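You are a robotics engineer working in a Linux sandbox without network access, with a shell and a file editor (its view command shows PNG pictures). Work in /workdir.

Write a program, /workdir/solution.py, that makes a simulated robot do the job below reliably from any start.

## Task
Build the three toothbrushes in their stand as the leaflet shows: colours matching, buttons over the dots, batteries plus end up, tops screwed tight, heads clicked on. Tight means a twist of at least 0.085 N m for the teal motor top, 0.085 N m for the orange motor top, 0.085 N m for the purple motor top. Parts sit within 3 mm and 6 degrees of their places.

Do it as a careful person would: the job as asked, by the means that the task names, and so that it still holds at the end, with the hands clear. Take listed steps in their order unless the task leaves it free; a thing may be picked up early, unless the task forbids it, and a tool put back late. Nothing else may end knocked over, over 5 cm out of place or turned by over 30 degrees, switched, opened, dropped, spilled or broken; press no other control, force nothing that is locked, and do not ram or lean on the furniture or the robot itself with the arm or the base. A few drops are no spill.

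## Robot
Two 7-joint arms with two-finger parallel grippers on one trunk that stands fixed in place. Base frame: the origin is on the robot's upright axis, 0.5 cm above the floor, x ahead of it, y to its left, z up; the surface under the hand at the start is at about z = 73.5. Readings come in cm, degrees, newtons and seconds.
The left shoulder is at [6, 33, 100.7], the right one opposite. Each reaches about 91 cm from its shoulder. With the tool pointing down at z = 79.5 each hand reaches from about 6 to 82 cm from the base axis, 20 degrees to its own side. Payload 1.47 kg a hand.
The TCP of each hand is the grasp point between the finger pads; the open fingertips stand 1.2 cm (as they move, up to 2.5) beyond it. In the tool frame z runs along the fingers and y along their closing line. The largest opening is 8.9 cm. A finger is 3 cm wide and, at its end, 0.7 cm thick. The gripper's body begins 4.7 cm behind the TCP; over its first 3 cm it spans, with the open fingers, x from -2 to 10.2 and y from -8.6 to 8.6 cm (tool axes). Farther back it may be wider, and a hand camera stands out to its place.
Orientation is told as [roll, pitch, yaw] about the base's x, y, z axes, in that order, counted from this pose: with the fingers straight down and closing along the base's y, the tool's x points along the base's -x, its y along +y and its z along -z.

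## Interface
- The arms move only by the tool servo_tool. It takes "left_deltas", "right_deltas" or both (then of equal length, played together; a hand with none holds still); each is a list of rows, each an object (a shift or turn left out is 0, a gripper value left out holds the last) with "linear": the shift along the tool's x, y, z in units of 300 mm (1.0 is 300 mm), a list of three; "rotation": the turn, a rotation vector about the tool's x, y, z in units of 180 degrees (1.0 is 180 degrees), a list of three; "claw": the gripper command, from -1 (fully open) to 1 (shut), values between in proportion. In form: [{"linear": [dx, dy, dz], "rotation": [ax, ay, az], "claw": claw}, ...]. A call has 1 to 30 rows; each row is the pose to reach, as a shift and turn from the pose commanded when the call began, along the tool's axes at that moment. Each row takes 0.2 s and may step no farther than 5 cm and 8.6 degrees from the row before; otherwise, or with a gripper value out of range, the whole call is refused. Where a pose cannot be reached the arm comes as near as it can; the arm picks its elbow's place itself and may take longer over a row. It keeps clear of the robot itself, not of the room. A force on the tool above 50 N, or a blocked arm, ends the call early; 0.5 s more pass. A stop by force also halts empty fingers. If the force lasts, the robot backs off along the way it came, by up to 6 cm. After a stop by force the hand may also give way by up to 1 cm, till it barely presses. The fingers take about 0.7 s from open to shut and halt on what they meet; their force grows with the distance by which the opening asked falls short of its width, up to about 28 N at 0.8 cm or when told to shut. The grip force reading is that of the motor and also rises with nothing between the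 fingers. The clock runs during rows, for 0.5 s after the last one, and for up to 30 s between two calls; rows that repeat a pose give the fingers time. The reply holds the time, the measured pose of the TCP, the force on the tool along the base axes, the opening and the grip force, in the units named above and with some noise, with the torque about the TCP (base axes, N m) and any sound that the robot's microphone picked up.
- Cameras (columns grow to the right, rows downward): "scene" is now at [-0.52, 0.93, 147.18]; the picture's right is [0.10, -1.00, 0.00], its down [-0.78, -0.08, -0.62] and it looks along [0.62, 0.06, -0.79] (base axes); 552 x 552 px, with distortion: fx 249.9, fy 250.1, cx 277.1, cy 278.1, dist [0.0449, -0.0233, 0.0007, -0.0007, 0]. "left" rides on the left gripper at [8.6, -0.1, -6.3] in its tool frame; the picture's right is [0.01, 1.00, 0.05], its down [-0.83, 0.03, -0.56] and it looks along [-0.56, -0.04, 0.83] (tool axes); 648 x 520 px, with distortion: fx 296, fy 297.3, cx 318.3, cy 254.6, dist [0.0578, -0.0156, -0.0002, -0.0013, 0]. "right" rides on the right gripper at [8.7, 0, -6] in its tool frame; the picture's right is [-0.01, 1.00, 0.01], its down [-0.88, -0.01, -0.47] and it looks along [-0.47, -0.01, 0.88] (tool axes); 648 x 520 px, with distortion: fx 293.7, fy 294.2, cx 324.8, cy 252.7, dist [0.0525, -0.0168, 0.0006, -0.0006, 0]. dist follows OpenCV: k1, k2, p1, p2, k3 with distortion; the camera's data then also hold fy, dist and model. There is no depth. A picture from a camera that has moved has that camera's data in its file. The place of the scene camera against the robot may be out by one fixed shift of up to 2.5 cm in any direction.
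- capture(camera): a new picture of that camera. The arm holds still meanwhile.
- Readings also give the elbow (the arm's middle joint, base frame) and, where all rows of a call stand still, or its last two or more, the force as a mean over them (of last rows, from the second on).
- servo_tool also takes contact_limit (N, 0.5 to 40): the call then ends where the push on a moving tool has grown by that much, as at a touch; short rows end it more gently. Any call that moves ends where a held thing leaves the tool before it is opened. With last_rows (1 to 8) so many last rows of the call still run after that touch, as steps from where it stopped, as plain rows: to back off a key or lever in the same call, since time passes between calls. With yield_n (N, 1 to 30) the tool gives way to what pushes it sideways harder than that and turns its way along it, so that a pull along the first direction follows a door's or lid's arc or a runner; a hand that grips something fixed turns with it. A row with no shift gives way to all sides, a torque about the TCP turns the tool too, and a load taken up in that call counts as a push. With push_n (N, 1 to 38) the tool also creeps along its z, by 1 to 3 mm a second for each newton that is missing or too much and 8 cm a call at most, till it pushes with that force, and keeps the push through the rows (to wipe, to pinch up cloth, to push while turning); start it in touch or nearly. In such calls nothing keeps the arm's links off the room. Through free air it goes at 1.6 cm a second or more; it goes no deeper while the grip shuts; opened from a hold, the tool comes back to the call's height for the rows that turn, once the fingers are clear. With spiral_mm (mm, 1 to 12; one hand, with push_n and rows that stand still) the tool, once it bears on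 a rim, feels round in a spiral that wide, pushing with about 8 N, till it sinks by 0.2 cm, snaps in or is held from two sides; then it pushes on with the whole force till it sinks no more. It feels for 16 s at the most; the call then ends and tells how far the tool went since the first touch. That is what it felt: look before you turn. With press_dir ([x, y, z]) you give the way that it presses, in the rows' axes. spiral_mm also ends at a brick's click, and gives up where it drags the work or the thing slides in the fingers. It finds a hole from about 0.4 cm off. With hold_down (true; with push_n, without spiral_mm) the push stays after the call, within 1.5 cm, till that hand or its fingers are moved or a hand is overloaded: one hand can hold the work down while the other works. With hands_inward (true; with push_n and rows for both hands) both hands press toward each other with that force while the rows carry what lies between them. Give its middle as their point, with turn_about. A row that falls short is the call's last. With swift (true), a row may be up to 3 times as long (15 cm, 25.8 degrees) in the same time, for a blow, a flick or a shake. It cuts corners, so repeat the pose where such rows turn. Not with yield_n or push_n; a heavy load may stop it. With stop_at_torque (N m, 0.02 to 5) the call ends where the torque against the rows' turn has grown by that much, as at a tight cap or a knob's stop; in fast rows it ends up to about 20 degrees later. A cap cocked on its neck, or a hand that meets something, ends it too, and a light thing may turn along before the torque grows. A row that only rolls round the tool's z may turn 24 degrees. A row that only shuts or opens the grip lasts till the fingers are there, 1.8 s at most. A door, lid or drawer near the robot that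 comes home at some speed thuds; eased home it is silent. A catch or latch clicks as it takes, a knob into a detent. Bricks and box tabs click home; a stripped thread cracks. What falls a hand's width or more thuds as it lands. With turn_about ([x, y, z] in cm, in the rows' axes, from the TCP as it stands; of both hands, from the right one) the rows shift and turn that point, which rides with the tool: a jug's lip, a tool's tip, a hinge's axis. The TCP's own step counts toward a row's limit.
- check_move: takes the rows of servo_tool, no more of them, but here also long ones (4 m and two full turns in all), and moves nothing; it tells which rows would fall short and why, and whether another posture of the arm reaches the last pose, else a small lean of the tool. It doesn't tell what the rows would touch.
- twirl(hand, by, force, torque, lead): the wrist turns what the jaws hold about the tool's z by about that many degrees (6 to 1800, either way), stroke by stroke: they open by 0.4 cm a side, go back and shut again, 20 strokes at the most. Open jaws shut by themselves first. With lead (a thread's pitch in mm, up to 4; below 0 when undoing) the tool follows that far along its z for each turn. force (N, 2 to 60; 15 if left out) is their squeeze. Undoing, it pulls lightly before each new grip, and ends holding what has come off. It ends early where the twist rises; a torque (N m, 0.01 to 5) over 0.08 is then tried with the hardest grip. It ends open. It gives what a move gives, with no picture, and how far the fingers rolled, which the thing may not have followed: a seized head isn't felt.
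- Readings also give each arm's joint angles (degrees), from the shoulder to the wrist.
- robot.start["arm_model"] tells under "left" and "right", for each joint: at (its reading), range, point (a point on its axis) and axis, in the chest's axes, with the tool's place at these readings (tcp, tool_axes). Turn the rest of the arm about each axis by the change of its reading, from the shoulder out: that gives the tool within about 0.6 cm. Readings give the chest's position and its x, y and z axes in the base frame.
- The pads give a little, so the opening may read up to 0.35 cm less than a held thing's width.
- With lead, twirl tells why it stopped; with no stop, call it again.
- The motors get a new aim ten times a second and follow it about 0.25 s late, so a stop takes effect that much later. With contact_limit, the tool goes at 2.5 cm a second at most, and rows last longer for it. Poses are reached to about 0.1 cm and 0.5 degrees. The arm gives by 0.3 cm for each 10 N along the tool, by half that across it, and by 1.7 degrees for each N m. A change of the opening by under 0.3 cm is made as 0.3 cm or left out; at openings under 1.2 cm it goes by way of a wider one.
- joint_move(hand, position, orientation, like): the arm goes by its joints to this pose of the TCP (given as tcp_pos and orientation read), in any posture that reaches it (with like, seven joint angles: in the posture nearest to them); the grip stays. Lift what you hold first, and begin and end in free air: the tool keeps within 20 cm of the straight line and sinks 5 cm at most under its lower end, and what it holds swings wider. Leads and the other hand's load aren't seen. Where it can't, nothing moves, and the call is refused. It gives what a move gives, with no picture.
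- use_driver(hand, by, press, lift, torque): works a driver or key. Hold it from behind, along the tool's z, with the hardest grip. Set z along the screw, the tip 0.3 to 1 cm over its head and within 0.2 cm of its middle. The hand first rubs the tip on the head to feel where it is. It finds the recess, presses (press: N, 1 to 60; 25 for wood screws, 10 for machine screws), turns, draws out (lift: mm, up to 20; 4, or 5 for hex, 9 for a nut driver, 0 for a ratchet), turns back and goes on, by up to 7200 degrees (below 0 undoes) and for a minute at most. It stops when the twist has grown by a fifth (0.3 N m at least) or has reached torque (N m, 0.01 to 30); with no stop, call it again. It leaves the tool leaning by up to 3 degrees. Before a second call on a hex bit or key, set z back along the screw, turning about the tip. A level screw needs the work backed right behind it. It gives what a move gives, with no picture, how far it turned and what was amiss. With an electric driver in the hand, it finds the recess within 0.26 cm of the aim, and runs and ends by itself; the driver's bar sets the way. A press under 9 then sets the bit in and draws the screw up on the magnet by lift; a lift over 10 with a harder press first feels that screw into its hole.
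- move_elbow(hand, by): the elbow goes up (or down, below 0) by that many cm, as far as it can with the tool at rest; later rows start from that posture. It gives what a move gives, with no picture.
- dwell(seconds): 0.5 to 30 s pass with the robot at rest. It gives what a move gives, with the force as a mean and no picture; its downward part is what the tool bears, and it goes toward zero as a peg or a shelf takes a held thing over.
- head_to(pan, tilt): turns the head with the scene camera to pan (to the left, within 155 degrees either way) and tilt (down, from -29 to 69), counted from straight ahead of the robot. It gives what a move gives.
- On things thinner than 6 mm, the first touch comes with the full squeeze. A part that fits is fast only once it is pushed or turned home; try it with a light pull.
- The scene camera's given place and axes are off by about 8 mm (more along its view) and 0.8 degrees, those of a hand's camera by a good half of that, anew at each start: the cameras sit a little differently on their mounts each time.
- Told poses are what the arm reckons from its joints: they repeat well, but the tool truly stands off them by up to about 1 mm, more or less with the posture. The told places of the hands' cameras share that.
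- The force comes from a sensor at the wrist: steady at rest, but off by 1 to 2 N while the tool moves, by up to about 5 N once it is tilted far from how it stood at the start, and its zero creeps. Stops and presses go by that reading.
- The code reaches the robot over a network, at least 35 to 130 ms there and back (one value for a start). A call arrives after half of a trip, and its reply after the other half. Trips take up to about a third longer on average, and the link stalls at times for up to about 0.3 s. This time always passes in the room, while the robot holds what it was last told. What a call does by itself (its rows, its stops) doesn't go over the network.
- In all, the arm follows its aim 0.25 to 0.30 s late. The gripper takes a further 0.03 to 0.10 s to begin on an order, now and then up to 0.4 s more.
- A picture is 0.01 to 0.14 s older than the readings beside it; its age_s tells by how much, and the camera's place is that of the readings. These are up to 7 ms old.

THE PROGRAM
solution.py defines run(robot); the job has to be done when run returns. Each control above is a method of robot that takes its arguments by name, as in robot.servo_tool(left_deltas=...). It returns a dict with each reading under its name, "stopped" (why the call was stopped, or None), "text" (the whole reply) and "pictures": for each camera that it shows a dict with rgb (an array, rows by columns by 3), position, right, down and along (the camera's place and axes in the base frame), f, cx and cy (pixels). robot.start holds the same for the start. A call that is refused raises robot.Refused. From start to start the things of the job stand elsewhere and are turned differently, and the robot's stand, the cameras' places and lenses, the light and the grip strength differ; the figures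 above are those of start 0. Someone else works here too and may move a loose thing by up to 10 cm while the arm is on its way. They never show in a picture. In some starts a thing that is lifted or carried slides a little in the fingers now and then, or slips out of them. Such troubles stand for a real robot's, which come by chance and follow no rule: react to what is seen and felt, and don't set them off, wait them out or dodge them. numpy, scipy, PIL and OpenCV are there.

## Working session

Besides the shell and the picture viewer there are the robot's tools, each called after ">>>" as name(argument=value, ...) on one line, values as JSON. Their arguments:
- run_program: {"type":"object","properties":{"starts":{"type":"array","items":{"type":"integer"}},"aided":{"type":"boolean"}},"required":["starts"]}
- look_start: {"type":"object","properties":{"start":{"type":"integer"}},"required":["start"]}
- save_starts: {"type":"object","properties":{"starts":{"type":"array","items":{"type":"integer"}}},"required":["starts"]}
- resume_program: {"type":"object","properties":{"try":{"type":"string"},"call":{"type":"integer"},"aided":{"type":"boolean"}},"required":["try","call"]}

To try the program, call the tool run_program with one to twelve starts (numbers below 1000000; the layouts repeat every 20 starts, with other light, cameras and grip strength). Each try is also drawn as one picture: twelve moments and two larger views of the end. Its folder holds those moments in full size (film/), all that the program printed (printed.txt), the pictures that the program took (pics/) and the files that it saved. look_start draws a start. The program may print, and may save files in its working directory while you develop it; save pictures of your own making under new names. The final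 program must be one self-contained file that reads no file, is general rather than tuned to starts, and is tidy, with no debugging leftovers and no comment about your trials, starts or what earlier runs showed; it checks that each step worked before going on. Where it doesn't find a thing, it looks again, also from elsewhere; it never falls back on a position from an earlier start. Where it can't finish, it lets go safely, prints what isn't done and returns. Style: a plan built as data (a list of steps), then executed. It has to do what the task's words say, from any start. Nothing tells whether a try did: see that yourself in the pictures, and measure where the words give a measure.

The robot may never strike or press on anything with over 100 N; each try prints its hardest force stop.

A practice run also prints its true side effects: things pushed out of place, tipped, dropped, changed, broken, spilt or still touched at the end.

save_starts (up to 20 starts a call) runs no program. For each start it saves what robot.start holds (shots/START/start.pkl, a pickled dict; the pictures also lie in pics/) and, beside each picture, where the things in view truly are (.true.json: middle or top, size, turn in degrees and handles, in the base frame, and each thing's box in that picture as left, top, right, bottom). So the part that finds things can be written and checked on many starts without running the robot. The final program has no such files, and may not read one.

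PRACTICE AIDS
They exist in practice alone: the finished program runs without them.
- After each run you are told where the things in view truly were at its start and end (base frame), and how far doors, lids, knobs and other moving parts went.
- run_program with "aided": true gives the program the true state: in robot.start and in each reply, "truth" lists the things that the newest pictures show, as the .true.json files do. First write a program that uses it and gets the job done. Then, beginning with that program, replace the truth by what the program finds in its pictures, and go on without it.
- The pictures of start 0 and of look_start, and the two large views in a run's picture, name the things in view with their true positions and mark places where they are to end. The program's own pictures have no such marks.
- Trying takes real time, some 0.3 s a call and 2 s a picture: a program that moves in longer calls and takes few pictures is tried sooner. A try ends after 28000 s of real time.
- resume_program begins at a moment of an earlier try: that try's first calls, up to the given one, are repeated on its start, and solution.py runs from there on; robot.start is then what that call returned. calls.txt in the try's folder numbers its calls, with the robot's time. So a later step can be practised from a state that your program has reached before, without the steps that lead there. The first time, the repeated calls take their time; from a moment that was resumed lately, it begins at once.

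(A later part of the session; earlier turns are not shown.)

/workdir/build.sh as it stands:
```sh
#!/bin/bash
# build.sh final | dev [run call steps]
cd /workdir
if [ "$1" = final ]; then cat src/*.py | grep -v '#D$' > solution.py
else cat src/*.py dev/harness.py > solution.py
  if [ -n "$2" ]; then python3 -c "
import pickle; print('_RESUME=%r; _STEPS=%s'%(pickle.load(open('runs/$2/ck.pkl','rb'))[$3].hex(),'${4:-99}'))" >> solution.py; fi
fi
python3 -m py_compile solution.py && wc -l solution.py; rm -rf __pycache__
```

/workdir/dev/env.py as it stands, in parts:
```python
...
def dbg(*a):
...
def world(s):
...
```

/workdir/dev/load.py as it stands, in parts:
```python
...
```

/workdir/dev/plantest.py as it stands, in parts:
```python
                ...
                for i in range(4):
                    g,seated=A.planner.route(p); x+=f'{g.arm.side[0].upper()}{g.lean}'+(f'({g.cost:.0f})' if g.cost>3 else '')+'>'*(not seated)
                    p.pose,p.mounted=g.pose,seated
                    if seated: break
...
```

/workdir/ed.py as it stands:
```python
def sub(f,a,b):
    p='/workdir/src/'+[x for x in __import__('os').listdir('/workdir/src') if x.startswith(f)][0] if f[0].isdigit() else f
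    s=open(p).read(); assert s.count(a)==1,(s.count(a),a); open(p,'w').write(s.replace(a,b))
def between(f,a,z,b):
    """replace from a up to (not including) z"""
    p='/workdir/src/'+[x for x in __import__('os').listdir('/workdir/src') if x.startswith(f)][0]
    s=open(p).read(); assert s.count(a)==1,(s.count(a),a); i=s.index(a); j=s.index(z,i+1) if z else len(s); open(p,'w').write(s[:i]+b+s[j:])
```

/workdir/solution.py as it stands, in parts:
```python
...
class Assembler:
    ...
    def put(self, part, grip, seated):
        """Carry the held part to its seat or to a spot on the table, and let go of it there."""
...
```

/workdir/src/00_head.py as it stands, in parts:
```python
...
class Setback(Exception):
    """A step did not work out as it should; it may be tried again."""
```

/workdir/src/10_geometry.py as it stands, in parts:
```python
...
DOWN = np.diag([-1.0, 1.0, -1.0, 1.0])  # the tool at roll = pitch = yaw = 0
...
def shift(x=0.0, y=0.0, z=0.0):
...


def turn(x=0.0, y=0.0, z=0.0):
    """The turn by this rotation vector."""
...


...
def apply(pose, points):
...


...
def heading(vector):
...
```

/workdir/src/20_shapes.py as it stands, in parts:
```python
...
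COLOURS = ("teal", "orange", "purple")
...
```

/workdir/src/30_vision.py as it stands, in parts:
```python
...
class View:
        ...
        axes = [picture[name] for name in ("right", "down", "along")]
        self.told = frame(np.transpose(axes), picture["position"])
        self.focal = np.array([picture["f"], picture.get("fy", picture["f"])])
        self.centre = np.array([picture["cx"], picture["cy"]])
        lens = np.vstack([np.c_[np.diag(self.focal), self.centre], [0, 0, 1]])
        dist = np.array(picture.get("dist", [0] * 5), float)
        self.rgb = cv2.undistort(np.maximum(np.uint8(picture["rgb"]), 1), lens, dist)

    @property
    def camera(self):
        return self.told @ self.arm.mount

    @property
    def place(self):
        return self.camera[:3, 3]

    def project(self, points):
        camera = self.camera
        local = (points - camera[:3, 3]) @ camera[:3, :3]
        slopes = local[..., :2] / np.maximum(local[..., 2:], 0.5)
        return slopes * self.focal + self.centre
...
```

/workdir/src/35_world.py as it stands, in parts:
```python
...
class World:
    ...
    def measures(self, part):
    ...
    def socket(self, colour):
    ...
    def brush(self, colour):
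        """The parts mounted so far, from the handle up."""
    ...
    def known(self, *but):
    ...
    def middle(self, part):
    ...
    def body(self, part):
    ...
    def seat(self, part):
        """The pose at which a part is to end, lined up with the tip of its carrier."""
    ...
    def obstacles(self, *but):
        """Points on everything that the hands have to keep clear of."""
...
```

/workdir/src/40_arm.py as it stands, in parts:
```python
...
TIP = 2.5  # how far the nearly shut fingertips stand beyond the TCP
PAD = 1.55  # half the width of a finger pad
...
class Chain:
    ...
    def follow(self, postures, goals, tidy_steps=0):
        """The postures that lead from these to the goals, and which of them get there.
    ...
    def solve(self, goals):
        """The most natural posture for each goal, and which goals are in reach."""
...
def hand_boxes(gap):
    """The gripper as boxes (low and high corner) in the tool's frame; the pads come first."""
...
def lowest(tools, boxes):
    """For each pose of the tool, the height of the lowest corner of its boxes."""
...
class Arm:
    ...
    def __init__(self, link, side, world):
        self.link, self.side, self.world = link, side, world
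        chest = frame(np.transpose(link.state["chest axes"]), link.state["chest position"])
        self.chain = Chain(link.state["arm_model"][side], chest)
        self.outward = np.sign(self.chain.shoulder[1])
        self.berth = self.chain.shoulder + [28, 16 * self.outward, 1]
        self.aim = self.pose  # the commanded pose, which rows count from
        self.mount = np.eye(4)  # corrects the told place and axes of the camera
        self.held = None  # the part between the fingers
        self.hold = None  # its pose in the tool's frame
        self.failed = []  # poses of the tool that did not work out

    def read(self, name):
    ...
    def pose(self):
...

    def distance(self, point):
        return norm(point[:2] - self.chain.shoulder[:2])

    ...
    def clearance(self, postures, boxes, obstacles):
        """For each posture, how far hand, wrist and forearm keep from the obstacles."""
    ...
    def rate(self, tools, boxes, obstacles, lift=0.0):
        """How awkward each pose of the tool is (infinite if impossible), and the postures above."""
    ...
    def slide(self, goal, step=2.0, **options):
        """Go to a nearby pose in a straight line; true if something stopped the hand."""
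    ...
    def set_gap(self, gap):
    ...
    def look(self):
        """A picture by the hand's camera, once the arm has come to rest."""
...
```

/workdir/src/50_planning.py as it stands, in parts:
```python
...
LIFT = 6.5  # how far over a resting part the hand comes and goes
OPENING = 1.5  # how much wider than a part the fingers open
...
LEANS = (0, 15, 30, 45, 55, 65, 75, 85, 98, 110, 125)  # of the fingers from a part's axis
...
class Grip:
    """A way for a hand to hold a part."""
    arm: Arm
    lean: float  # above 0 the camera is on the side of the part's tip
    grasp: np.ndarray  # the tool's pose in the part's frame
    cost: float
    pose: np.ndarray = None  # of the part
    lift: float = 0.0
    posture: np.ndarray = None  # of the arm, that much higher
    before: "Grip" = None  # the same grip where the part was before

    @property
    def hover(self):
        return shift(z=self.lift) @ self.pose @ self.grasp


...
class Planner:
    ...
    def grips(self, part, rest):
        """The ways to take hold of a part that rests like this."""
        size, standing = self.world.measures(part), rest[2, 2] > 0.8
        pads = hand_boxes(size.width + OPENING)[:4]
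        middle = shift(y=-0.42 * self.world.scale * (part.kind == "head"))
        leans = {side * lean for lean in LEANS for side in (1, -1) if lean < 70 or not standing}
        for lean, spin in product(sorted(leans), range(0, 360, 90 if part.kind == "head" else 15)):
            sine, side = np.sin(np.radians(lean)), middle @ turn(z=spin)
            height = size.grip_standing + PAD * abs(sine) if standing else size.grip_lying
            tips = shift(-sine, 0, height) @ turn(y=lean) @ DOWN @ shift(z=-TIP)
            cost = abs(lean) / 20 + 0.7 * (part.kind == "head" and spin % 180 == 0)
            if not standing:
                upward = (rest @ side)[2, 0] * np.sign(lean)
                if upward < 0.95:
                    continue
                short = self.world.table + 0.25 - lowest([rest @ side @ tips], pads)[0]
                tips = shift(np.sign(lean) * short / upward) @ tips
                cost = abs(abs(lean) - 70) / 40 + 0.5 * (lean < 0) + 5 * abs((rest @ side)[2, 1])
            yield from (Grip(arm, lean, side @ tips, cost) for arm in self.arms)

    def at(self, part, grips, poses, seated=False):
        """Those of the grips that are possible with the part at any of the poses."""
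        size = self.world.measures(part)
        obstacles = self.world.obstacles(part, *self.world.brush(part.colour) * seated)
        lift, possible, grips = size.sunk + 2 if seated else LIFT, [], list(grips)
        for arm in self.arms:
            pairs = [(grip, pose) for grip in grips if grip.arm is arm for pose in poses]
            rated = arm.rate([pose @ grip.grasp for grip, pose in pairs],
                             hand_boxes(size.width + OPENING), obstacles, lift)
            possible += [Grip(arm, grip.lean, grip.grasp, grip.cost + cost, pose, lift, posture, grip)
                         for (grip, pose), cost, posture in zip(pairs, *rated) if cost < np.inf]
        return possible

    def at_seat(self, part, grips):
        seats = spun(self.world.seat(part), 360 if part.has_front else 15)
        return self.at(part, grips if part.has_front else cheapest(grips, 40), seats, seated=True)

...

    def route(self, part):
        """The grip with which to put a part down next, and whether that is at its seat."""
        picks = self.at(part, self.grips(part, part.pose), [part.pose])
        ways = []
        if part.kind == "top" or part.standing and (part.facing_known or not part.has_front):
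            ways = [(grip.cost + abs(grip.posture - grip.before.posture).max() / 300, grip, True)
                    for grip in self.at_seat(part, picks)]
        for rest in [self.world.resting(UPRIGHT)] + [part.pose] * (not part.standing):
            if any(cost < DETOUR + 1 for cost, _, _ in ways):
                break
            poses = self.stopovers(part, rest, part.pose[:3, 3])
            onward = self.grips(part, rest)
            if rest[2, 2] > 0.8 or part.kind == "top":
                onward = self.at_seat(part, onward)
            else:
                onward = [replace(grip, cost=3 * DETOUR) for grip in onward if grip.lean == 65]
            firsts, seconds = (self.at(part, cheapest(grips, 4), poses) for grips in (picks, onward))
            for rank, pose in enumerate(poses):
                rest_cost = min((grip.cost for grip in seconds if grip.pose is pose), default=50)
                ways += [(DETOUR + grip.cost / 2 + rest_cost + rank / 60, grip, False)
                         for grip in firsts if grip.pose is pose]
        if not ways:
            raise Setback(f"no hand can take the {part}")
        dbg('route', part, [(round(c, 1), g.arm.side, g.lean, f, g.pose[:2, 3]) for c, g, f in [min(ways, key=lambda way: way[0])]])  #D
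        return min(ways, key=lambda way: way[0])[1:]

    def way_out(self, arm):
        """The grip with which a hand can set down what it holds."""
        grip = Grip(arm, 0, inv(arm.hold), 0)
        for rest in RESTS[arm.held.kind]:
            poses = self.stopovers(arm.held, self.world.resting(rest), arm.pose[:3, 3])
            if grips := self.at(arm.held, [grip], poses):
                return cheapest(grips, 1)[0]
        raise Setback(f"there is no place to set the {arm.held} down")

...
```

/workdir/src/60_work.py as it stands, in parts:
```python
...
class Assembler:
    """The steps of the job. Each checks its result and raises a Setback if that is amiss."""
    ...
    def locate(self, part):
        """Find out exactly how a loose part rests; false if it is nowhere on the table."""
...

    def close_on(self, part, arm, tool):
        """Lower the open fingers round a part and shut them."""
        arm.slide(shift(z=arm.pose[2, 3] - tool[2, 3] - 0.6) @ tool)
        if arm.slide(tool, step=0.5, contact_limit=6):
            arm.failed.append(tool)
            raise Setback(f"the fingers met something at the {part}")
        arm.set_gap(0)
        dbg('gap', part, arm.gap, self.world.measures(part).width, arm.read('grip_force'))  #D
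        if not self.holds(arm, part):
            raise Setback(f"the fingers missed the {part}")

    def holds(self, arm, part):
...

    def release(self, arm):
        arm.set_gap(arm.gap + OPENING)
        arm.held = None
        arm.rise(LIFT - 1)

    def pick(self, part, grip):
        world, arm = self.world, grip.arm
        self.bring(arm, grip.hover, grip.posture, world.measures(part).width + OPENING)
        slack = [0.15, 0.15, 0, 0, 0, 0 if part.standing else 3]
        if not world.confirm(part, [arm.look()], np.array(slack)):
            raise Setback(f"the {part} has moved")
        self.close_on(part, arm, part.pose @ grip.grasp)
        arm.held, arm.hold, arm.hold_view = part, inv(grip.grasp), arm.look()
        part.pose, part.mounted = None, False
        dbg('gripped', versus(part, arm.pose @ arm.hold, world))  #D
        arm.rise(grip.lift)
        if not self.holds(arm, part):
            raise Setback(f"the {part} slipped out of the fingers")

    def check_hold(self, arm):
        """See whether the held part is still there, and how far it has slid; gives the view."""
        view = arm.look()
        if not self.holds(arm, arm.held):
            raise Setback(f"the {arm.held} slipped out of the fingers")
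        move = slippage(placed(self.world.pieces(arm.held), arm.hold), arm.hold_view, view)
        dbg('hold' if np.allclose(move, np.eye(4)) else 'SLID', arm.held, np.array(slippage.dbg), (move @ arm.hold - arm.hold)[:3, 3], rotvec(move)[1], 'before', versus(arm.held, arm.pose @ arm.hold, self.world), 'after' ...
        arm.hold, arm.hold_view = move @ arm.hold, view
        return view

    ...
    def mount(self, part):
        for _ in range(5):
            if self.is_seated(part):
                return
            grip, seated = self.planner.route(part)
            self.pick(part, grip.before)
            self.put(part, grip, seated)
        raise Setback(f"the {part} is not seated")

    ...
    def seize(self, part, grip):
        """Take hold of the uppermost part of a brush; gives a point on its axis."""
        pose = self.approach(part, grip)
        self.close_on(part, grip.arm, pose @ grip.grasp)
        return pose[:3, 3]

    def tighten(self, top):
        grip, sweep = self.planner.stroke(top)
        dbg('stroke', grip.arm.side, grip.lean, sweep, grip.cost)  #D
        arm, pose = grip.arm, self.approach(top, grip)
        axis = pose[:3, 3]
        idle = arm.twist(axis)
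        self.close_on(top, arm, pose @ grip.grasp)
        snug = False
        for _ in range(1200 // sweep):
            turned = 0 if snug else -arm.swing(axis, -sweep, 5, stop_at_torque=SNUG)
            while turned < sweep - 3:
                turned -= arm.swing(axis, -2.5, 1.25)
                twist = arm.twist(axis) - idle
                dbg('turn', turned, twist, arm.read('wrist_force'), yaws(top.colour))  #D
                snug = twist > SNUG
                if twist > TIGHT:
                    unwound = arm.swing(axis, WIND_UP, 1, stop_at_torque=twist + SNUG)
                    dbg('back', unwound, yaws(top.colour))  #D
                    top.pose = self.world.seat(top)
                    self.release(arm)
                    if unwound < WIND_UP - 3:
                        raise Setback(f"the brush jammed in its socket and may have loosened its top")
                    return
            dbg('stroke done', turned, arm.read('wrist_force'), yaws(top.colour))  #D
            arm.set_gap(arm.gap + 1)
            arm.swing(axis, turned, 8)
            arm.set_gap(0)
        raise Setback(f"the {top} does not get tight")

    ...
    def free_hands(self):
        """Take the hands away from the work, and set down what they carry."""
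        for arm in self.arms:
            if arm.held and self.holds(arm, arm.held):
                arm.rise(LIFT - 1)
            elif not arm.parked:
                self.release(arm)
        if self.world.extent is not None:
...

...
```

```bash
cd /workdir && python3 - <<'E'
from ed import *
between('50','        middle = shift(y=-0.42','            if not standing:','''        leans = {side * lean for lean in LEANS for side in (1, -1) if lean < 70 or not standing}
        sides = [(turn(z=spin), 0) for spin in range(0, 360, 15)]
        if part.kind == "head":  # by its flats; off the pads' middle where its neighbour is near
            sides = [(shift(y=-0.42) @ turn(z=spin) @ shift(off), abs(off) + 0.7 * (spin % 180 == 0))
                     for spin, off in product(range(0, 360, 90), (0, -0.7, 0.7) if standing else [0])]
        for lean, (side, extra) in product(sorted(leans), sides):
            sine = np.sin(np.radians(lean))
            height = size.grip_standing + PAD * abs(sine) if standing else size.grip_lying
            tips = shift(-sine, 0, height) @ turn(y=lean) @ DOWN @ shift(z=-TIP)
            cost = abs(lean) / 20 + extra
''')
sub('50','''    def route(self, part):
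        """The grip with which to put a part down next, and whether that is at its seat."""
        picks = self.at(part, self.grips(part, part.pose), [part.pose])
        ways = []
        if part.kind == "top" or part.standing and (part.facing_known or not part.has_front):
''','''    def picks(self, part):
        return self.at(part, self.grips(part, part.pose), [part.pose])

    def blocker(self, part):
        """The loose neighbour that has to make way before a hand can take a part, if any."""
        def distance(other):
            return norm(self.world.body(other) - self.world.middle(part) - [0, 0, 7], axis=1).min()

        loose = [other for other in self.world.known(part) if not other.mounted]
        return None if self.picks(part) else min(loose, key=distance, default=None)

    def route(self, part, aside=False):
        """The grip with which to put a part down next, and whether that is at its seat."""
        picks, ways = self.picks(part), []
        ready = part.kind == "top" or part.standing and (part.facing_known or not part.has_front)
        if ready and not aside:
''')
sub('60','''            grip, seated = self.planner.route(part)
            self.pick(part, grip.before)
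            self.put(part, grip, seated)
        raise''','''            blocker = self.planner.blocker(part)
            load = blocker if blocker and self.locate(blocker) else part
            grip, seated = self.planner.route(load, aside=load is not part)
            self.pick(load, grip.before)
            self.put(load, grip, seated)
        raise''')
sub('dev/plantest.py',"g,seated=A.planner.route(p);","q=A.planner.blocker(p) or p; g,seated=A.planner.route(q,q is not p); x+=f'[{q}]'*(q is not p);")
sub('dev/plantest.py',"p.pose,p.mounted=g.pose,seated","q.pose,q.mounted=g.pose,seated")
E
./build.sh dev; (./py plantest.py 0 1 2 3 4 5 6 7 8 9 & ./py plantest.py 10 11 12 13 14 15 16 17 18 19; wait) | sort -n
```

```text
1762 solution.py
0 |han R0 L0 L0 |bat L0 L0 L0 |top R65 L75~0/120 R98~0/120 |hea R0 R0 R15 20
1 |han L0 L0 R0 |bat L0 L0 L0 |top L65 R65~0/120 R75~0/120 |hea L0 R0>L0 L0 22
2 |han R0 R0 L0 |bat R15 R0 R0 |top R65 L85~0/120 R65~0/120 |hea R0 R0 R0 22
3 |han L0 L0 L0 |bat L15 L0 L0 |top R65 R65~0/120 R65~0/120 |hea R0 R0 R0 20
4 |han R0 L0 R0 |bat L0 L0 L0 |top R65 L-45~0/120 R75~0/120 |hea R0 R0 R0 21
5 |han L0 R0 L0 |bat R0 R0 R0 |top R-75 L75~0/120 R-75~0/120 |hea R0 R0 R0 26
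6 |han L0 L0 L0 |bat L0 L0 R0 |top L75 L85~0/120 R85~0/120 |hea R0 R0 R0 25
7 |han L0 R0 R0 |bat L0 L0 L0 |top R85 L65~0/120 R85~0/120 |hea R15>L0 R0 R-15 21
8 |han R0 R0 R0 |bat R0 R0 L0 |top R65 R65~0/120 R110>R75~0/120 |hea R0 R0 R0 28
9 |han R30 R0 R15 |bat L0 L15 R0 |top R75 L-85>L75~0/120 R85~0/120 |hea R-15 R0 R0 24
10 |han L0 L0 L0 |bat L0 L0 L0 |top R85 R75~0/120 R65~0/120 |hea R0 R0 R0 20
11 |han L15 L0 L45 |bat R0 L0 L0 |top R-85>L75 L65~0/120 R75~0/120 |hea R0 R0 R0 20
12 |han R0 R0 L0 |bat L0 R0 L0 |top R98 R65~0/120 R-65~0/120 |hea R0 R0 R0 23
13 |han R0 L0 L0 |bat R0 R0 L0 |top L65 R65~0/120 R65~0/120 |hea R0 R0 R0 21
14 |han L0>R-15 R15 R0 |bat R15 R0 R0 |top R65~15/135 [purple brush's head]R0>[purple brush's top]R65>[orange brush's head]R0>[teal brush's head]R0>~0/120 R0 |hea R15 R0 R0 30
15 |han L0 L0 R0 |bat L0 L0 L0 |top R75 L-65~0/120 L65~0/120 |hea L0 R0 R0 25
16 |han L-15 R0 L0 |bat R0 R0 R0 |top R65 R75~0/120 R65~0/120 |hea R0 L0 L0 22
17 |han R0 L0 R0 |bat R0 L0 R0 |top L-85>L75 R65~0/120 R65~0/120 |hea R0 R0 R0 26
18 |han R0 R0 R0 |bat L0 R0 R0 |top R85(3)>L65 R-65~0/120 L85~0/120 |hea R0 R0 R0 29
19 |han L0>R-30 R-15 L15 |bat R30 R15 R15 |top R-45~30/75 L75~15/120 R85~0/120 |hea R0>R30 R15 R0 20
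```

```bash
cd /workdir && cat > /tmp/s.py <<'E'
from env import *
np.set_printoptions(precision=2,suppress=True,linewidth=200)
ALL=pickle.load(open('/workdir/dev/layouts.pkl','rb'))
class R: Refused=Exception
s=14
r=R(); r.start=ALL[s][0]; A=Assembler(r); w=A.world
d,m=pickle.load(open(f'/tmp/w{s}.pkl','rb')); F=d.pop('parts'); w.__dict__.update(d)
for k,p in w.parts.items(): p.pose=F[k]
for k,p in w.parts.items():
    if k[0] in('handle','battery') or k==('top','teal'): p.pose,p.mounted=w.seat(p),True
p=w.parts['top','orange']; print(w.scale,p.pose,[w.socket(c)[:3,3] for c in COLOURS])
arm=A.arms[1]; B=hand_boxes(w.measures(p).width+OPENING); O=w.obstacles(p)
for g in A.planner.grips(p,p.pose):
    if g.arm is not arm or abs(g.lean)<45: continue
    T=p.pose@g.grasp; q,ok=arm.chain.solve([T]); h,ok2=arm.chain.follow(q,[shift(z=LIFT)@T])
    D=norm(np.maximum(abs(apply(inv(T),O)[:,None]-B.mean(1))-(B[:,1]-B[:,0])/2,0),axis=2); i,j=np.unravel_index(D.argmin(),D.shape)
    if ok: print(g.lean,round(T[2,1],2),ok2,arm.clearance(q,B,O),arm.clearance(h,B,O),O[i],j)
E
./py /tmp/s.py
```

```text
0.9713248400067049 [[  0.14   0.    -0.99  69.14]
 [  0.    -1.    -0.   -24.58]
 [ -0.99   0.    -0.14  75.97]
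 [  0.     0.     0.     1.  ]] [array([ 74.02, -12.02,  75.98]), array([ 67.41, -15.09,  75.98]), array([ 60.81, -18.16,  75.98])]
-110 0.0 [ True] [0.01] [2.45] [ 66.37 -30.36  82.38] 8
-110 0.26 [ True] [0.] [1.35] [ 67.89 -16.12  79.28] 7
-110 -0.26 [ True] [0.] [2.26] [ 67.45 -27.99  75.97] 2
-98 0.0 [ True] [0.] [2.42] [ 66.65 -31.14  80.37] 6
-98 0.26 [ True] [0.] [1.01] [ 66.99 -16.18  79.28] 7
-98 -0.26 [ True] [0.] [1.98] [ 67.45 -27.99  75.97] 2
-85 0.0 [ True] [0.] [2.38] [ 66.48 -27.38  75.97] 2
-85 0.26 [ True] [0.] [1.28] [ 66.48 -27.38  77.02] 2
-85 -0.26 [ True] [0.] [2.04] [ 67.45 -27.99  75.97] 2
-75 0.0 [ True] [0.] [2.38] [ 66.48 -27.38  75.97] 2
-75 0.26 [ True] [0.] [1.6] [ 66.48 -27.38  77.02] 2
-75 -0.26 [ True] [0.] [2.1] [ 67.45 -27.99  75.97] 2
-65 0.0 [ True] [0.] [2.02] [ 66.48 -27.38  75.97] 2
-65 0.26 [ True] [0.] [1.04] [ 65.52 -26.78  77.02] 0
-65 -0.26 [ True] [0.] [2.1] [ 67.45 -27.99  75.97] 2
-55 0.0 [ True] [0.] [1.08] [ 66.48 -27.38  75.97] 2
-55 0.26 [ True] [0.] [0.25] [ 65.52 -26.78  77.02] 0
-55 -0.26 [ True] [0.] [2.1] [ 66.48 -27.38  75.97] 0
-45 0.0 [ True] [0.] [0.44] [ 66.48 -27.38  75.97] 2
-45 0.26 [ True] [0.] [0.] [ 65.52 -26.78  77.02] 0
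-45 -0.26 [ True] [0.] [2.1] [ 66.48 -27.38  75.97] 0
45 0.26 [ True] [0.] [2.1] [ 66.48 -27.38  75.97] 1
45 0.0 [ True] [0.] [0.44] [ 66.48 -27.38  75.97] 3
45 -0.26 [ True] [0.] [0.] [ 65.52 -26.78  77.02] 1
55 0.26 [ True] [0.] [2.1] [ 66.48 -27.38  75.97] 1
55 0.0 [ True] [0.] [1.08] [ 66.48 -27.38  75.97] 3
55 -0.26 [ True] [0.] [0.25] [ 65.52 -26.78  77.02] 1
65 0.26 [ True] [0.] [2.1] [ 67.45 -27.99  75.97] 3
65 0.0 [ True] [0.] [2.02] [ 66.48 -27.38  75.97] 3
65 -0.26 [ True] [0.] [1.04] [ 65.52 -26.78  77.02] 1
75 0.26 [ True] [0.] [2.1] [ 67.45 -27.99  75.97] 3
75 0.0 [ True] [0.] [2.38] [ 66.48 -27.38  75.97] 3
75 -0.26 [ True] [0.] [1.6] [ 66.48 -27.38  77.02] 3
85 0.26 [ True] [0.] [2.04] [ 67.45 -27.99  75.97] 3
85 -0.26 [ True] [0.] [1.28] [ 66.48 -27.38  77.02] 3
98 -0.26 [ True] [0.] [1.01] [ 66.99 -16.18  79.28] 6
110 -0.26 [ True] [0.] [1.35] [ 67.89 -16.12  79.28] 6
```

```bash
cd /workdir && python3 - <<'E'
from ed import *
sub('50','''    cost: float
''','''    width: float  # of the part between the pads
    cost: float
''')
sub('50','Grip(arm, lean, side @ tips, cost)','Grip(arm, lean, side @ tips, size.width, cost)')
between('50','    def at(self, part','    def at_seat(','''    def end_grips(self, part):
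        """Grips by both ends, to take a lying part out of a narrow lane."""
        length = self.world.measures(part).length
        for arm, lean, side in product(self.arms, (0, -15, 15), (-90, 90)):
            tool = (shift(*self.world.middle(part)) @ turn(z=heading(part.pose[:, 2]) + side)
                    @ turn(y=lean) @ DOWN)
            tool[2, 3] += self.world.table + 0.2 - lowest(tool, hand_boxes(length))[0]
            yield Grip(arm, lean, inv(part.pose) @ tool, length, 4 + abs(lean) / 15)

    def at(self, part, grips, poses, seated=False):
        """Those of the grips that are possible with the part at any of the poses."""
        obstacles = self.world.obstacles(part, *self.world.brush(part.colour) * seated)
        lift, groups, possible = self.world.measures(part).sunk + 2 if seated else LIFT, {}, []
        for grip, pose in product(grips, poses):
            groups.setdefault((grip.arm, grip.width), []).append((grip, pose))
        for (arm, width), pairs in groups.items():
            rated = arm.rate([pose @ grip.grasp for grip, pose in pairs],
                             hand_boxes(width + OPENING), obstacles, lift)
            possible += [replace(grip, cost=grip.cost + cost, pose=pose, lift=lift, posture=posture,
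                                 before=grip)
                         for (grip, pose), cost, posture in zip(pairs, *rated) if cost < np.inf]
        return possible

''')
sub('50','''        return self.at(part, grips if part.has_front''','''        grips = [grip for grip in grips if grip.width == self.world.measures(part).width]
        return self.at(part, grips if part.has_front''')
sub('50','''        return self.at(part, self.grips(part, part.pose), [part.pose])
''','''        grips = [*self.grips(part, part.pose), *([] if part.standing else self.end_grips(part))]
        return self.at(part, grips, [part.pose])
''')
sub('50','Grip(arm, 0, inv(arm.hold), 0)','Grip(arm, 0, inv(arm.hold), arm.gap, 0)')
sub('40','''        self.failed = []''','''        self.hold_view = None  # shows it there
        self.hold_gap = 0.0
        self.failed = []''')
sub('40','''    def distance(self, point):''','''    @property
    def still_holds(self):
        return self.held is not None and abs(self.gap - self.hold_gap) < 0.5

    def distance(self, point):''')
between('60','    def close_on(','    def release(','''    def close_on(self, part, grip, pose):
        """Lower the open fingers round a part at this pose and shut them."""
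        arm, tool = grip.arm, pose @ grip.grasp
        arm.slide(shift(z=arm.pose[2, 3] - tool[2, 3] - 0.6) @ tool)
        if arm.slide(tool, step=0.5, contact_limit=6):
            arm.failed.append(tool)
            raise Setback(f"the fingers met something at the {part}")
        arm.set_gap(0)
        dbg('gap', part, arm.gap, grip.width, arm.read('grip_force'), arm.read('wrist_force'))  #D
        if abs(arm.gap - grip.width) > 0.6:
            raise Setback(f"the fingers missed the {part}")

''')
s=open('src/60_work.py').read()
s=s.replace('arm.held and self.holds(arm, arm.held)','arm.still_holds').replace('self.holds(arm, part)','arm.still_holds').replace('self.holds(arm, arm.held)','arm.still_holds')
s=s.replace('self.close_on(part, arm, part.pose @ grip.grasp)','self.close_on(part, grip, part.pose)').replace('self.close_on(part, grip.arm, pose @ grip.grasp)','self.close_on(part, grip, pose)').replace('self.close_on(top, arm, pose @ grip.grasp)','self.close_on(top, grip, pose)')
s=s.replace('world.measures(part).width + OPENING','grip.width + OPENING')
s=s.replace('''        arm.held, arm.hold, arm.hold_view = part, inv(grip.grasp), arm.look()
''','''        arm.held, arm.hold, arm.hold_view, arm.hold_gap = part, inv(grip.grasp), arm.look(), arm.gap
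''')
open('src/60_work.py','w').write(s)
E
./build.sh dev; (./py plantest.py 14 8 9 & ./py plantest.py 11 17 18; wait) | sort -n
```

```text
1779 solution.py
8 |han R0 R0 R0 |bat R0 R0 L0 |top R65 R65~0/120 R110>R75~0/120 |hea R0 R0 R0 27
9 |han R30 R0 R15 |bat L0 L15 R0 |top R75 L-85>L75~0/120 R85~0/120 |hea R-15 R0 R0 23
11 |han L15 L0 L45 |bat R0 L0 L0 |top R-85>L75 L65~0/120 R75~0/120 |hea R0 R0 R0 20
14 |han L0>R-15 R15 R0 |bat R15 R0 R0 |top R65~15/135 R15(6)>L75~0/120 R65~0/120 |hea R15 R0 R0 23
17 |han R0 L0 R0 |bat R0 L0 R0 |top L-85>L75 R65~0/120 R65~0/120 |hea R0 R0 R0 25
18 |han R0 R0 R0 |bat L0 R0 R0 |top R85(3)>L65 R-65~0/120 L85~0/120 |hea R0 R0 R0 28
```

>>> run_program(starts=[10,14,19,7], aided=true)

```text
start 10: the program ran to its end; ended at 1468 s after 891 calls; force stops 0; side effects: none; picture: runs/022_start10/film.png
truly, at the start (base frame, cm): toothbrush stand middle [45.6, -10.2, 75.9], turned 72.0 degrees; teal toothbrush handle middle [66.9, 41.2, 77.7], turned -179.0 degrees; toothbrush battery middle [47.1, 29.9, 76.6], turned 7.0 degrees; orange toothbrush handle middle [58.3, 30.7, 77.7], turned -132.0 degrees; toothbrush battery middle [70.6, 6.2, 76.6], turned -152.0 degrees; purple toothbrush handle middle [62.0, 5.2, 77.7], turned -145.0 degrees; toothbrush battery middle [68.2, 10.8, 76.6], turned -18.0 degrees; teal motor top middle [58.1, -10.8, 75.3], turned 70.0 degrees; teal brush head middle [56.0, -34.2, 78.7], turned -126.0 degrees; orange motor top middle [32.6, -18.4, 75.3], turned 91.0 degrees; orange brush head middle [57.0, -28.7, 78.7], turned -127.0 degrees; purple motor top middle [60.2, -5.3, 75.3], turned -8.0 degrees; purple brush head middle [60.6, -24.1, 78.7], turned -117.0 degrees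; peg block middle [56.9, -29.9, 75.4], turned -115.0 degrees; battery block middle [65.0, 21.5, 75.0], turned -139.0 degrees
truly, at the end (base frame, cm): toothbrush stand middle [45.6, -10.1, 75.9], turned 71.0 degrees; teal toothbrush handle middle [42.9, -16.9, 79.3], turned 71.0 degrees; orange toothbrush handle middle [45.2, -10.0, 79.3], turned 72.0 degrees; purple toothbrush handle middle [47.5, -3.1, 79.3], turned 70.0 degrees; toothbrush battery middle [47.6, -3.1, 81.6], turned -23.0 degrees; teal motor top middle [42.9, -16.9, 84.8], turned 23.0 degrees; teal brush head middle [43.1, -17.0, 89.3], turned 67.0 degrees; orange motor top middle [45.2, -10.0, 84.8], turned -133.0 degrees; orange brush head middle [45.5, -10.1, 89.3], turned 71.0 degrees; purple motor top middle [47.5, -3.1, 84.8], turned 30.0 degrees; purple brush head middle [47.7, -3.2, 89.3], turned 67.0 degrees; peg block middle [56.9, -29.9, 75.4], turned -115.0 degrees
Could not set the teal brush's top on: the teal brush's top did not go down to its place.
All done.

start 14: the program ran to its end; ended at 774 s after 504 calls; force stops 0; side effects: tb top orange is still touched; picture: runs/022_start14/film.png
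truly, at the start (base frame, cm): toothbrush stand middle [67.2, -14.8, 76.1], turned -155.0 degrees; teal toothbrush handle middle [50.9, 25.2, 78.0], turned -20.0 degrees; toothbrush battery middle [44.1, -7.7, 76.8], turned -120.0 degrees; orange toothbrush handle middle [54.9, 24.4, 78.0], turned 97.0 degrees; toothbrush battery middle [58.7, 8.3, 76.8], turned -122.0 degrees; purple toothbrush handle middle [41.8, 1.7, 78.0], turned -81.0 degrees; toothbrush battery middle [57.8, 14.9, 76.8], turned 96.0 degrees; teal motor top middle [46.8, -20.3, 75.5], turned -111.0 degrees; teal brush head middle [71.4, -40.9, 78.8], turned -54.0 degrees; orange motor top middle [66.3, -24.8, 75.5], turned 180.0 degrees; orange brush head middle [67.1, -36.9, 78.8], turned -57.0 degrees; purple motor top middle [56.8, -27.6, 75.5], turned 148.0 degrees; purple brush head middle [66.3, -31.1, 78.8], turned -61.0 degrees; peg block middle [68.5, -36.9, 75.5], turned -61.0 degrees
truly, at the end (base frame, cm): toothbrush stand middle [67.2, -14.8, 76.1], turned -155.0 degrees; teal toothbrush handle middle [74.0, -12.1, 79.5], turned -154.0 degrees; orange toothbrush handle middle [67.4, -15.1, 79.5], turned -155.0 degrees; purple toothbrush handle middle [60.8, -18.2, 79.5], turned -154.0 degrees; teal motor top middle [74.0, -12.1, 85.0], turned 13.0 degrees; teal brush head middle [71.4, -40.9, 78.8], turned -54.0 degrees; orange motor top middle [34.7, 49.5, 99.8], turned -113.0 degrees; orange brush head middle [67.1, -36.9, 78.8], turned -57.0 degrees; purple motor top middle [56.8, -27.6, 75.5], turned 148.0 degrees; purple brush head middle [66.3, -31.1, 78.8], turned -61.0 degrees
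Could not set the orange brush's top on: joint_move was refused: it found no way there; nothing moved.
Could not set the orange brush's top on: joint_move was refused: it found no way there; nothing moved.
Could not set the orange brush's top on: joint_move was refused: it found no way there; nothing moved.
Could not set the orange brush's top on: joint_move was refused: it found no way there; nothing moved.
Could not let go: joint_move was refused: it found no way there; nothing moved.
Could not let go: joint_move was refused: it found no way there; nothing moved.
Could not let go: joint_move was refused: it found no way there; nothing moved.
Could not let go: joint_move was refused: it found no way there; nothing moved.
Not done: set the orange brush's top on; screw the orange brush's top tight; turn the button of the orange brush's handle over its dot; set the purple brush's top on; screw the purple brush's top tight; turn the button of the purple brush's handle over its dot; set the teal brush's head on; click the teal brush's head home; set the orange brush's head on; click the orange brush's head home; set the purple brush's head on; click the purple brush's head home; see that the button of the teal brush's handle is still over its dot; see that the button of the orange brush's handle is still over its dot; see that the button of the purple brush's handle is still over its dot

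start 19: the program ran to its end; ended at 580 s after 347 calls; force stops 0; side effects: none; picture: runs/022_start19/film.png
truly, at the start (base frame, cm): toothbrush stand middle [71.8, -5.1, 75.1], turned 12.0 degrees; teal toothbrush handle middle [78.3, 11.9, 77.0], turned 84.0 degrees; toothbrush battery middle [49.6, 18.5, 75.9], turned 108.0 degrees; orange toothbrush handle middle [52.3, 5.1, 77.0], turned -167.0 degrees; toothbrush battery middle [52.2, 26.3, 75.9], turned -19.0 degrees; purple toothbrush handle middle [70.7, 12.7, 77.0], turned -179.0 degrees; toothbrush battery middle [57.6, 19.8, 75.9], turned 167.0 degrees; teal motor top middle [55.6, -26.2, 74.5], turned 52.0 degrees; teal brush head middle [65.8, -23.9, 78.0], turned -99.0 degrees; orange motor top middle [51.2, -16.0, 74.5], turned -128.0 degrees; orange brush head middle [68.7, -21.4, 78.0], turned -116.0 degrees; purple motor top middle [64.2, -34.8, 74.5], turned -107.0 degrees; purple brush head middle [71.5, -16.3, 78.0], turned -123.0 degrees; peg block middle [69.7, -19.2, 74.6], turned -117.0 degrees; battery block middle [80.2, 26.7, 74.2], turned -133.0 degrees; leaflet middle [97.6, -16.1, 86.6], turned -88.0 degrees
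truly, at the end (base frame, cm): toothbrush stand middle [71.4, -4.9, 75.1], turned 11.0 degrees; teal toothbrush handle middle [64.0, -5.9, 78.7], turned 6.0 degrees; toothbrush battery middle [49.6, 18.5, 75.9], turned 108.0 degrees; orange toothbrush handle middle [71.3, -4.6, 78.7], turned 13.0 degrees; toothbrush battery middle [52.2, 26.3, 75.9], turned -19.0 degrees; purple toothbrush handle middle [78.8, -3.1, 78.7], turned 11.0 degrees; toothbrush battery middle [57.6, 19.8, 75.9], turned 167.0 degrees; teal motor top middle [55.6, -26.2, 74.5], turned 52.0 degrees; teal brush head middle [65.8, -23.9, 78.0], turned -99.0 degrees; orange motor top middle [51.2, -16.0, 74.5], turned -128.0 degrees; orange brush head middle [68.7, -21.4, 78.0], turned -116.0 degrees; purple motor top middle [64.2, -34.8, 74.5], turned -107.0 degrees; purple brush head middle [71.5, -16.3, 78.0], turned -123.0 degrees
Could not put the purple brush's battery in, plus end up: the purple brush's battery has moved.
Could not put the purple brush's battery in, plus end up: the purple brush's battery has moved.
Could not put the purple brush's battery in, plus end up: the purple brush's battery has moved.
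Could not put the purple brush's battery in, plus end up: the purple brush's battery has moved.
Not done: put the purple brush's battery in, plus end up; put the orange brush's battery in, plus end up; put the teal brush's battery in, plus end up; set the purple brush's top on; screw the purple brush's top tight; turn the button of the purple brush's handle over its dot; set the orange brush's top on; screw the orange brush's top tight; turn the button of the orange brush's handle over its dot; set the teal brush's top on; screw the teal brush's top tight; turn the button of the teal brush's handle over its dot; set the purple brush's head on; click the purple brush's head home; set the orange brush's head on; click the orange brush's head home; set the teal brush's head on; click the teal brush's head home; see that the button of the purple brush's handle is still over its dot; see that the button of the orange brush's handle is still over its dot; see that the button of the teal brush's handle is still over its dot

start 7: the program ran to its end; ended at 1524 s after 908 calls; force stops 1, the hardest at 50 N; side effects: none; picture: runs/022_start7/film.png
truly, at the start (base frame, cm): toothbrush stand middle [57.9, 1.8, 76.1], turned 69.0 degrees; teal toothbrush handle middle [41.9, 18.4, 77.9], turned -100.0 degrees; toothbrush battery middle [52.8, 23.2, 76.8], turned 96.0 degrees; orange toothbrush handle middle [46.4, 3.5, 77.9], turned 137.0 degrees; toothbrush battery middle [41.2, 28.1, 76.8], turned 128.0 degrees; purple toothbrush handle middle [67.6, 1.6, 77.9], turned 8.0 degrees; toothbrush battery middle [70.3, 29.5, 76.8], turned -13.0 degrees; teal motor top middle [58.7, -32.5, 75.5], turned -149.0 degrees; teal brush head middle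 [76.8, -11.9, 78.8], turned -117.0 degrees; orange motor top middle [59.5, -16.0, 75.5], turned -163.0 degrees; orange brush head middle [72.9, -22.1, 78.8], turned -107.0 degrees; purple motor top middle [51.1, -26.2, 75.5], turned -44.0 degrees; purple brush head middle [75.5, -14.8, 78.8], turned -119.0 degrees; battery block middle [53.8, 29.8, 75.2], turned -34.0 degrees
truly, at the end (base frame, cm): toothbrush stand middle [57.9, 1.8, 76.1], turned 69.0 degrees; teal toothbrush handle middle [55.0, -4.9, 79.5], turned 70.0 degrees; orange toothbrush handle middle [57.6, 2.0, 79.5], turned 70.0 degrees; purple toothbrush handle middle [60.2, 8.8, 79.5], turned 70.0 degrees; teal motor top middle [55.0, -4.9, 85.1], turned 16.0 degrees; teal brush head middle [55.2, -5.0, 89.6], turned 67.0 degrees; orange motor top middle [57.6, 2.0, 85.1], turned -32.0 degrees; orange brush head middle [57.8, 1.9, 89.6], turned 71.0 degrees; purple motor top middle [60.2, 8.8, 85.0], turned -127.0 degrees; purple brush head middle [60.4, 8.7, 89.6], turned 69.0 degrees; battery block middle [53.8, 29.8, 75.2], turned -34.0 degrees
Could not set the orange brush's top on: the orange brush's top did not go down to its place.
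Could not see that the button of the purple brush's handle is still over its dot: the right hand has no free way.
All done.
```

```bash
cd /workdir; for s in 10 7 14 19; do echo "=== $s"; grep -E "SETBACK|SLID|SPIRAL|STOP|HEARD|CRASH|pressed|fingertips|back |real s|squared" runs/022_start$s/dbg.txt | grep -v "torque grew" | cut -c1-230; done
```

```text
=== 10
[138 210s] SLID orange brush's handle [0.54 0.62] [-0.08  0.    0.24] 2.00 before ERR[-0.03  0.06 -0.  ] yaw -1.2 tilt 0.1/0 after ERR[ 0.04  0.26 -0.24] yaw -1.2 tilt 2.0/0
[141 218s] STOP servo_tool stopped in row 3 (left hand): it sank and bears again, or is held from two sides; the commanded pose is now the measured one
[141 218s] SPIRAL orange brush's handle [-0.02  0.06 -0.2 ] [0.4, 1.1, 0.7]
[379 600s] back 24.50 [(29.0, 84.8, 0), (69.0, 79.3, 0), (71.0, 75.9, 0)]
[400 627s] squared [(32.0, 84.8, 0), (72.0, 79.3, 0), (71.0, 75.9, 0)]
[503 800s] back 24.70 [(-137.0, 84.9, 0), (69.0, 79.4, 0), (71.0, 75.9, 0)]
[524 831s] squared [(-134.0, 84.8, 0), (72.0, 79.3, 0), (71.0, 75.9, 0)]
[560 904s] SPIRAL teal brush's top [ 0.14 -0.2   0.78] [-1.2, -1.3, 7.6]
[560 904s] SETBACK the teal brush's top did not go down to its place
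[672 1087s] back 24.60 [(21.0, 84.9, 0), (69.0, 79.4, 0), (71.0, 75.9, 0)]
[693 1117s] squared [(23.0, 84.8, 0), (71.0, 79.3, 0), (71.0, 75.9, 0)]
[729 1188s] SPIRAL purple brush's head [-0.22  0.18  0.5 ] [0.1, -1.1, 9.3]
[730 1191s] pressed purple brush's head True [ 0.03  0.36 -0.08] [-1.1, -3.4, 30.0]
[770 1270s] SPIRAL orange brush's head [-0.19 -0.21  0.52] [0.6, 0.1, 9.2]
[771 1273s] pressed orange brush's head True [ 0.19 -0.02 -0.08] [-1.7, -1.5, 31.3]
[805 1346s] SPIRAL teal brush's head [0.49 0.24 0.51] [-0.5, -0.7, 9.6]
[806 1349s] pressed teal brush's head False [0.96 0.33 0.37] [-2.0, -2.4, 29.8]
[825 1381s] fingertips True [ 0.79  0.35 -0.52] [-0.1, -1.6, 38.0]
[851 1414s] squared [(30.0, 84.8, 0), (70.0, 79.3, 0), (71.0, 75.9, 0)]
[880 1453s] squared [(23.0, 84.8, 0), (71.0, 79.3, 0), (71.0, 75.9, 0)]
[891 1468s] real s 1914.74 cpu 150.33
=== 7
[376 611s] back 24.80 [(-129.0, 85.1, 0), (67.0, 79.5, 0), (69.0, 76.1, 0)]
[395 637s] squared [(-127.0, 85.1, 0), (70.0, 79.5, 0), (69.0, 76.1, 0)]
[437 717s] SPIRAL orange brush's top [ 0.   -0.1   0.73] [-0.8, 0.1, 7.4]
[437 717s] SETBACK the orange brush's top did not go down to its place
[450 734s] SLID orange brush's top [0.07 0.32] [ 0.25  0.   -0.3 ] -2.00 before ERR[ 0.04 -0.24 -0.13] tilt 0.2/10 after ERR[ 0.04 -0.31  0.22] tilt 1.9/10
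[554 912s] back 24.80 [(-34.0, 85.1, 0), (68.0, 79.5, 0), (69.0, 76.1, 0)]
[667 1108s] back 24.50 [(12.0, 85.1, 0), (66.0, 79.5, 0), (69.0, 76.1, 0)]
[686 1136s] squared [(15.0, 85.1, 1), (70.0, 79.5, 1), (69.0, 76.1, 0)]
[749 1253s] SPIRAL purple brush's head [0.25 0.19 0.62] [-0.4, -0.4, 7.9]
[750 1256s] pressed purple brush's head False [ 0.58 -0.17  0.38] [-1.5, -1.3, 30.3]
[771 1283s] STOP servo_tool stopped in row 7 (left hand): the force on the tool passed its limit at 50 N (the readings are from after the stop); the commanded pose is now the measured one
[771 1283s] fingertips True [ 0.6  -0.28 -0.43] [0.2, 0.1, 1.9]
[806 1351s] SPIRAL orange brush's head [-0.08 -0.2   0.5 ] [-0.3, 0.3, 8.1]
[807 1354s] pressed orange brush's head True [ 0.27 -0.02 -0.12] [-2.5, -1.9, 30.4]
[843 1430s] SPIRAL teal brush's head [0.08 0.14 0.39] [-0.1, -0.9, 7.6]
[844 1434s] pressed teal brush's head True [ 0.28  0.25 -0.1 ] [-2.3, -2.4, 29.8]
[853 1446s] SETBACK the right hand has no free way
[895 1504s] squared [(16.0, 85.1, 0), (70.0, 79.5, 0), (69.0, 76.1, 0)]
[908 1524s] real s 1957.39 cpu 145.94
=== 14
[103 148s] SLID teal brush's handle [0.47 0.6 ] [-1.31  0.    0.4 ] -6.00 before ERR[-0.07 -0.02  0.08] yaw 0.8 tilt 0.1/0 after ERR[-0.98 -0.26 -0.34] yaw 0.7 tilt 5.9/0
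[405 634s] back 24.60 [(9.0, 85.0, 0), (-158.0, 79.5, 0), (-155.0, 76.1, 0)]
[426 662s] squared [(13.0, 85.0, 0), (-154.0, 79.5, 0), (-155.0, 76.1, 0)]
[488 754s] SETBACK joint_move was refused: it found no way there; nothing moved
[490 756s] SETBACK joint_move was refused: it found no way there; nothing moved
[492 758s] SETBACK joint_move was refused: it found no way there; nothing moved
[494 761s] SETBACK joint_move was refused: it found no way there; nothing moved
[496 763s] SETBACK joint_move was refused: it found no way there; nothing moved
[498 765s] SETBACK joint_move was refused: it found no way there; nothing moved
[500 767s] SETBACK joint_move was refused: it found no way there; nothing moved
[502 769s] SETBACK joint_move was refused: it found no way there; nothing moved
[504 774s] real s 981.17 cpu 97.19
=== 19
[224 376s] SPIRAL teal brush's handle [-0.4   0.29 -0.  ] [2.1, -4.3, 7.0]
[249 417s] SETBACK the purple brush's battery has moved
[275 459s] SETBACK the purple brush's battery has moved
[303 506s] SETBACK the purple brush's battery has moved
[333 556s] SETBACK the purple brush's battery has moved
[347 580s] real s 680.89 cpu 73.54
```

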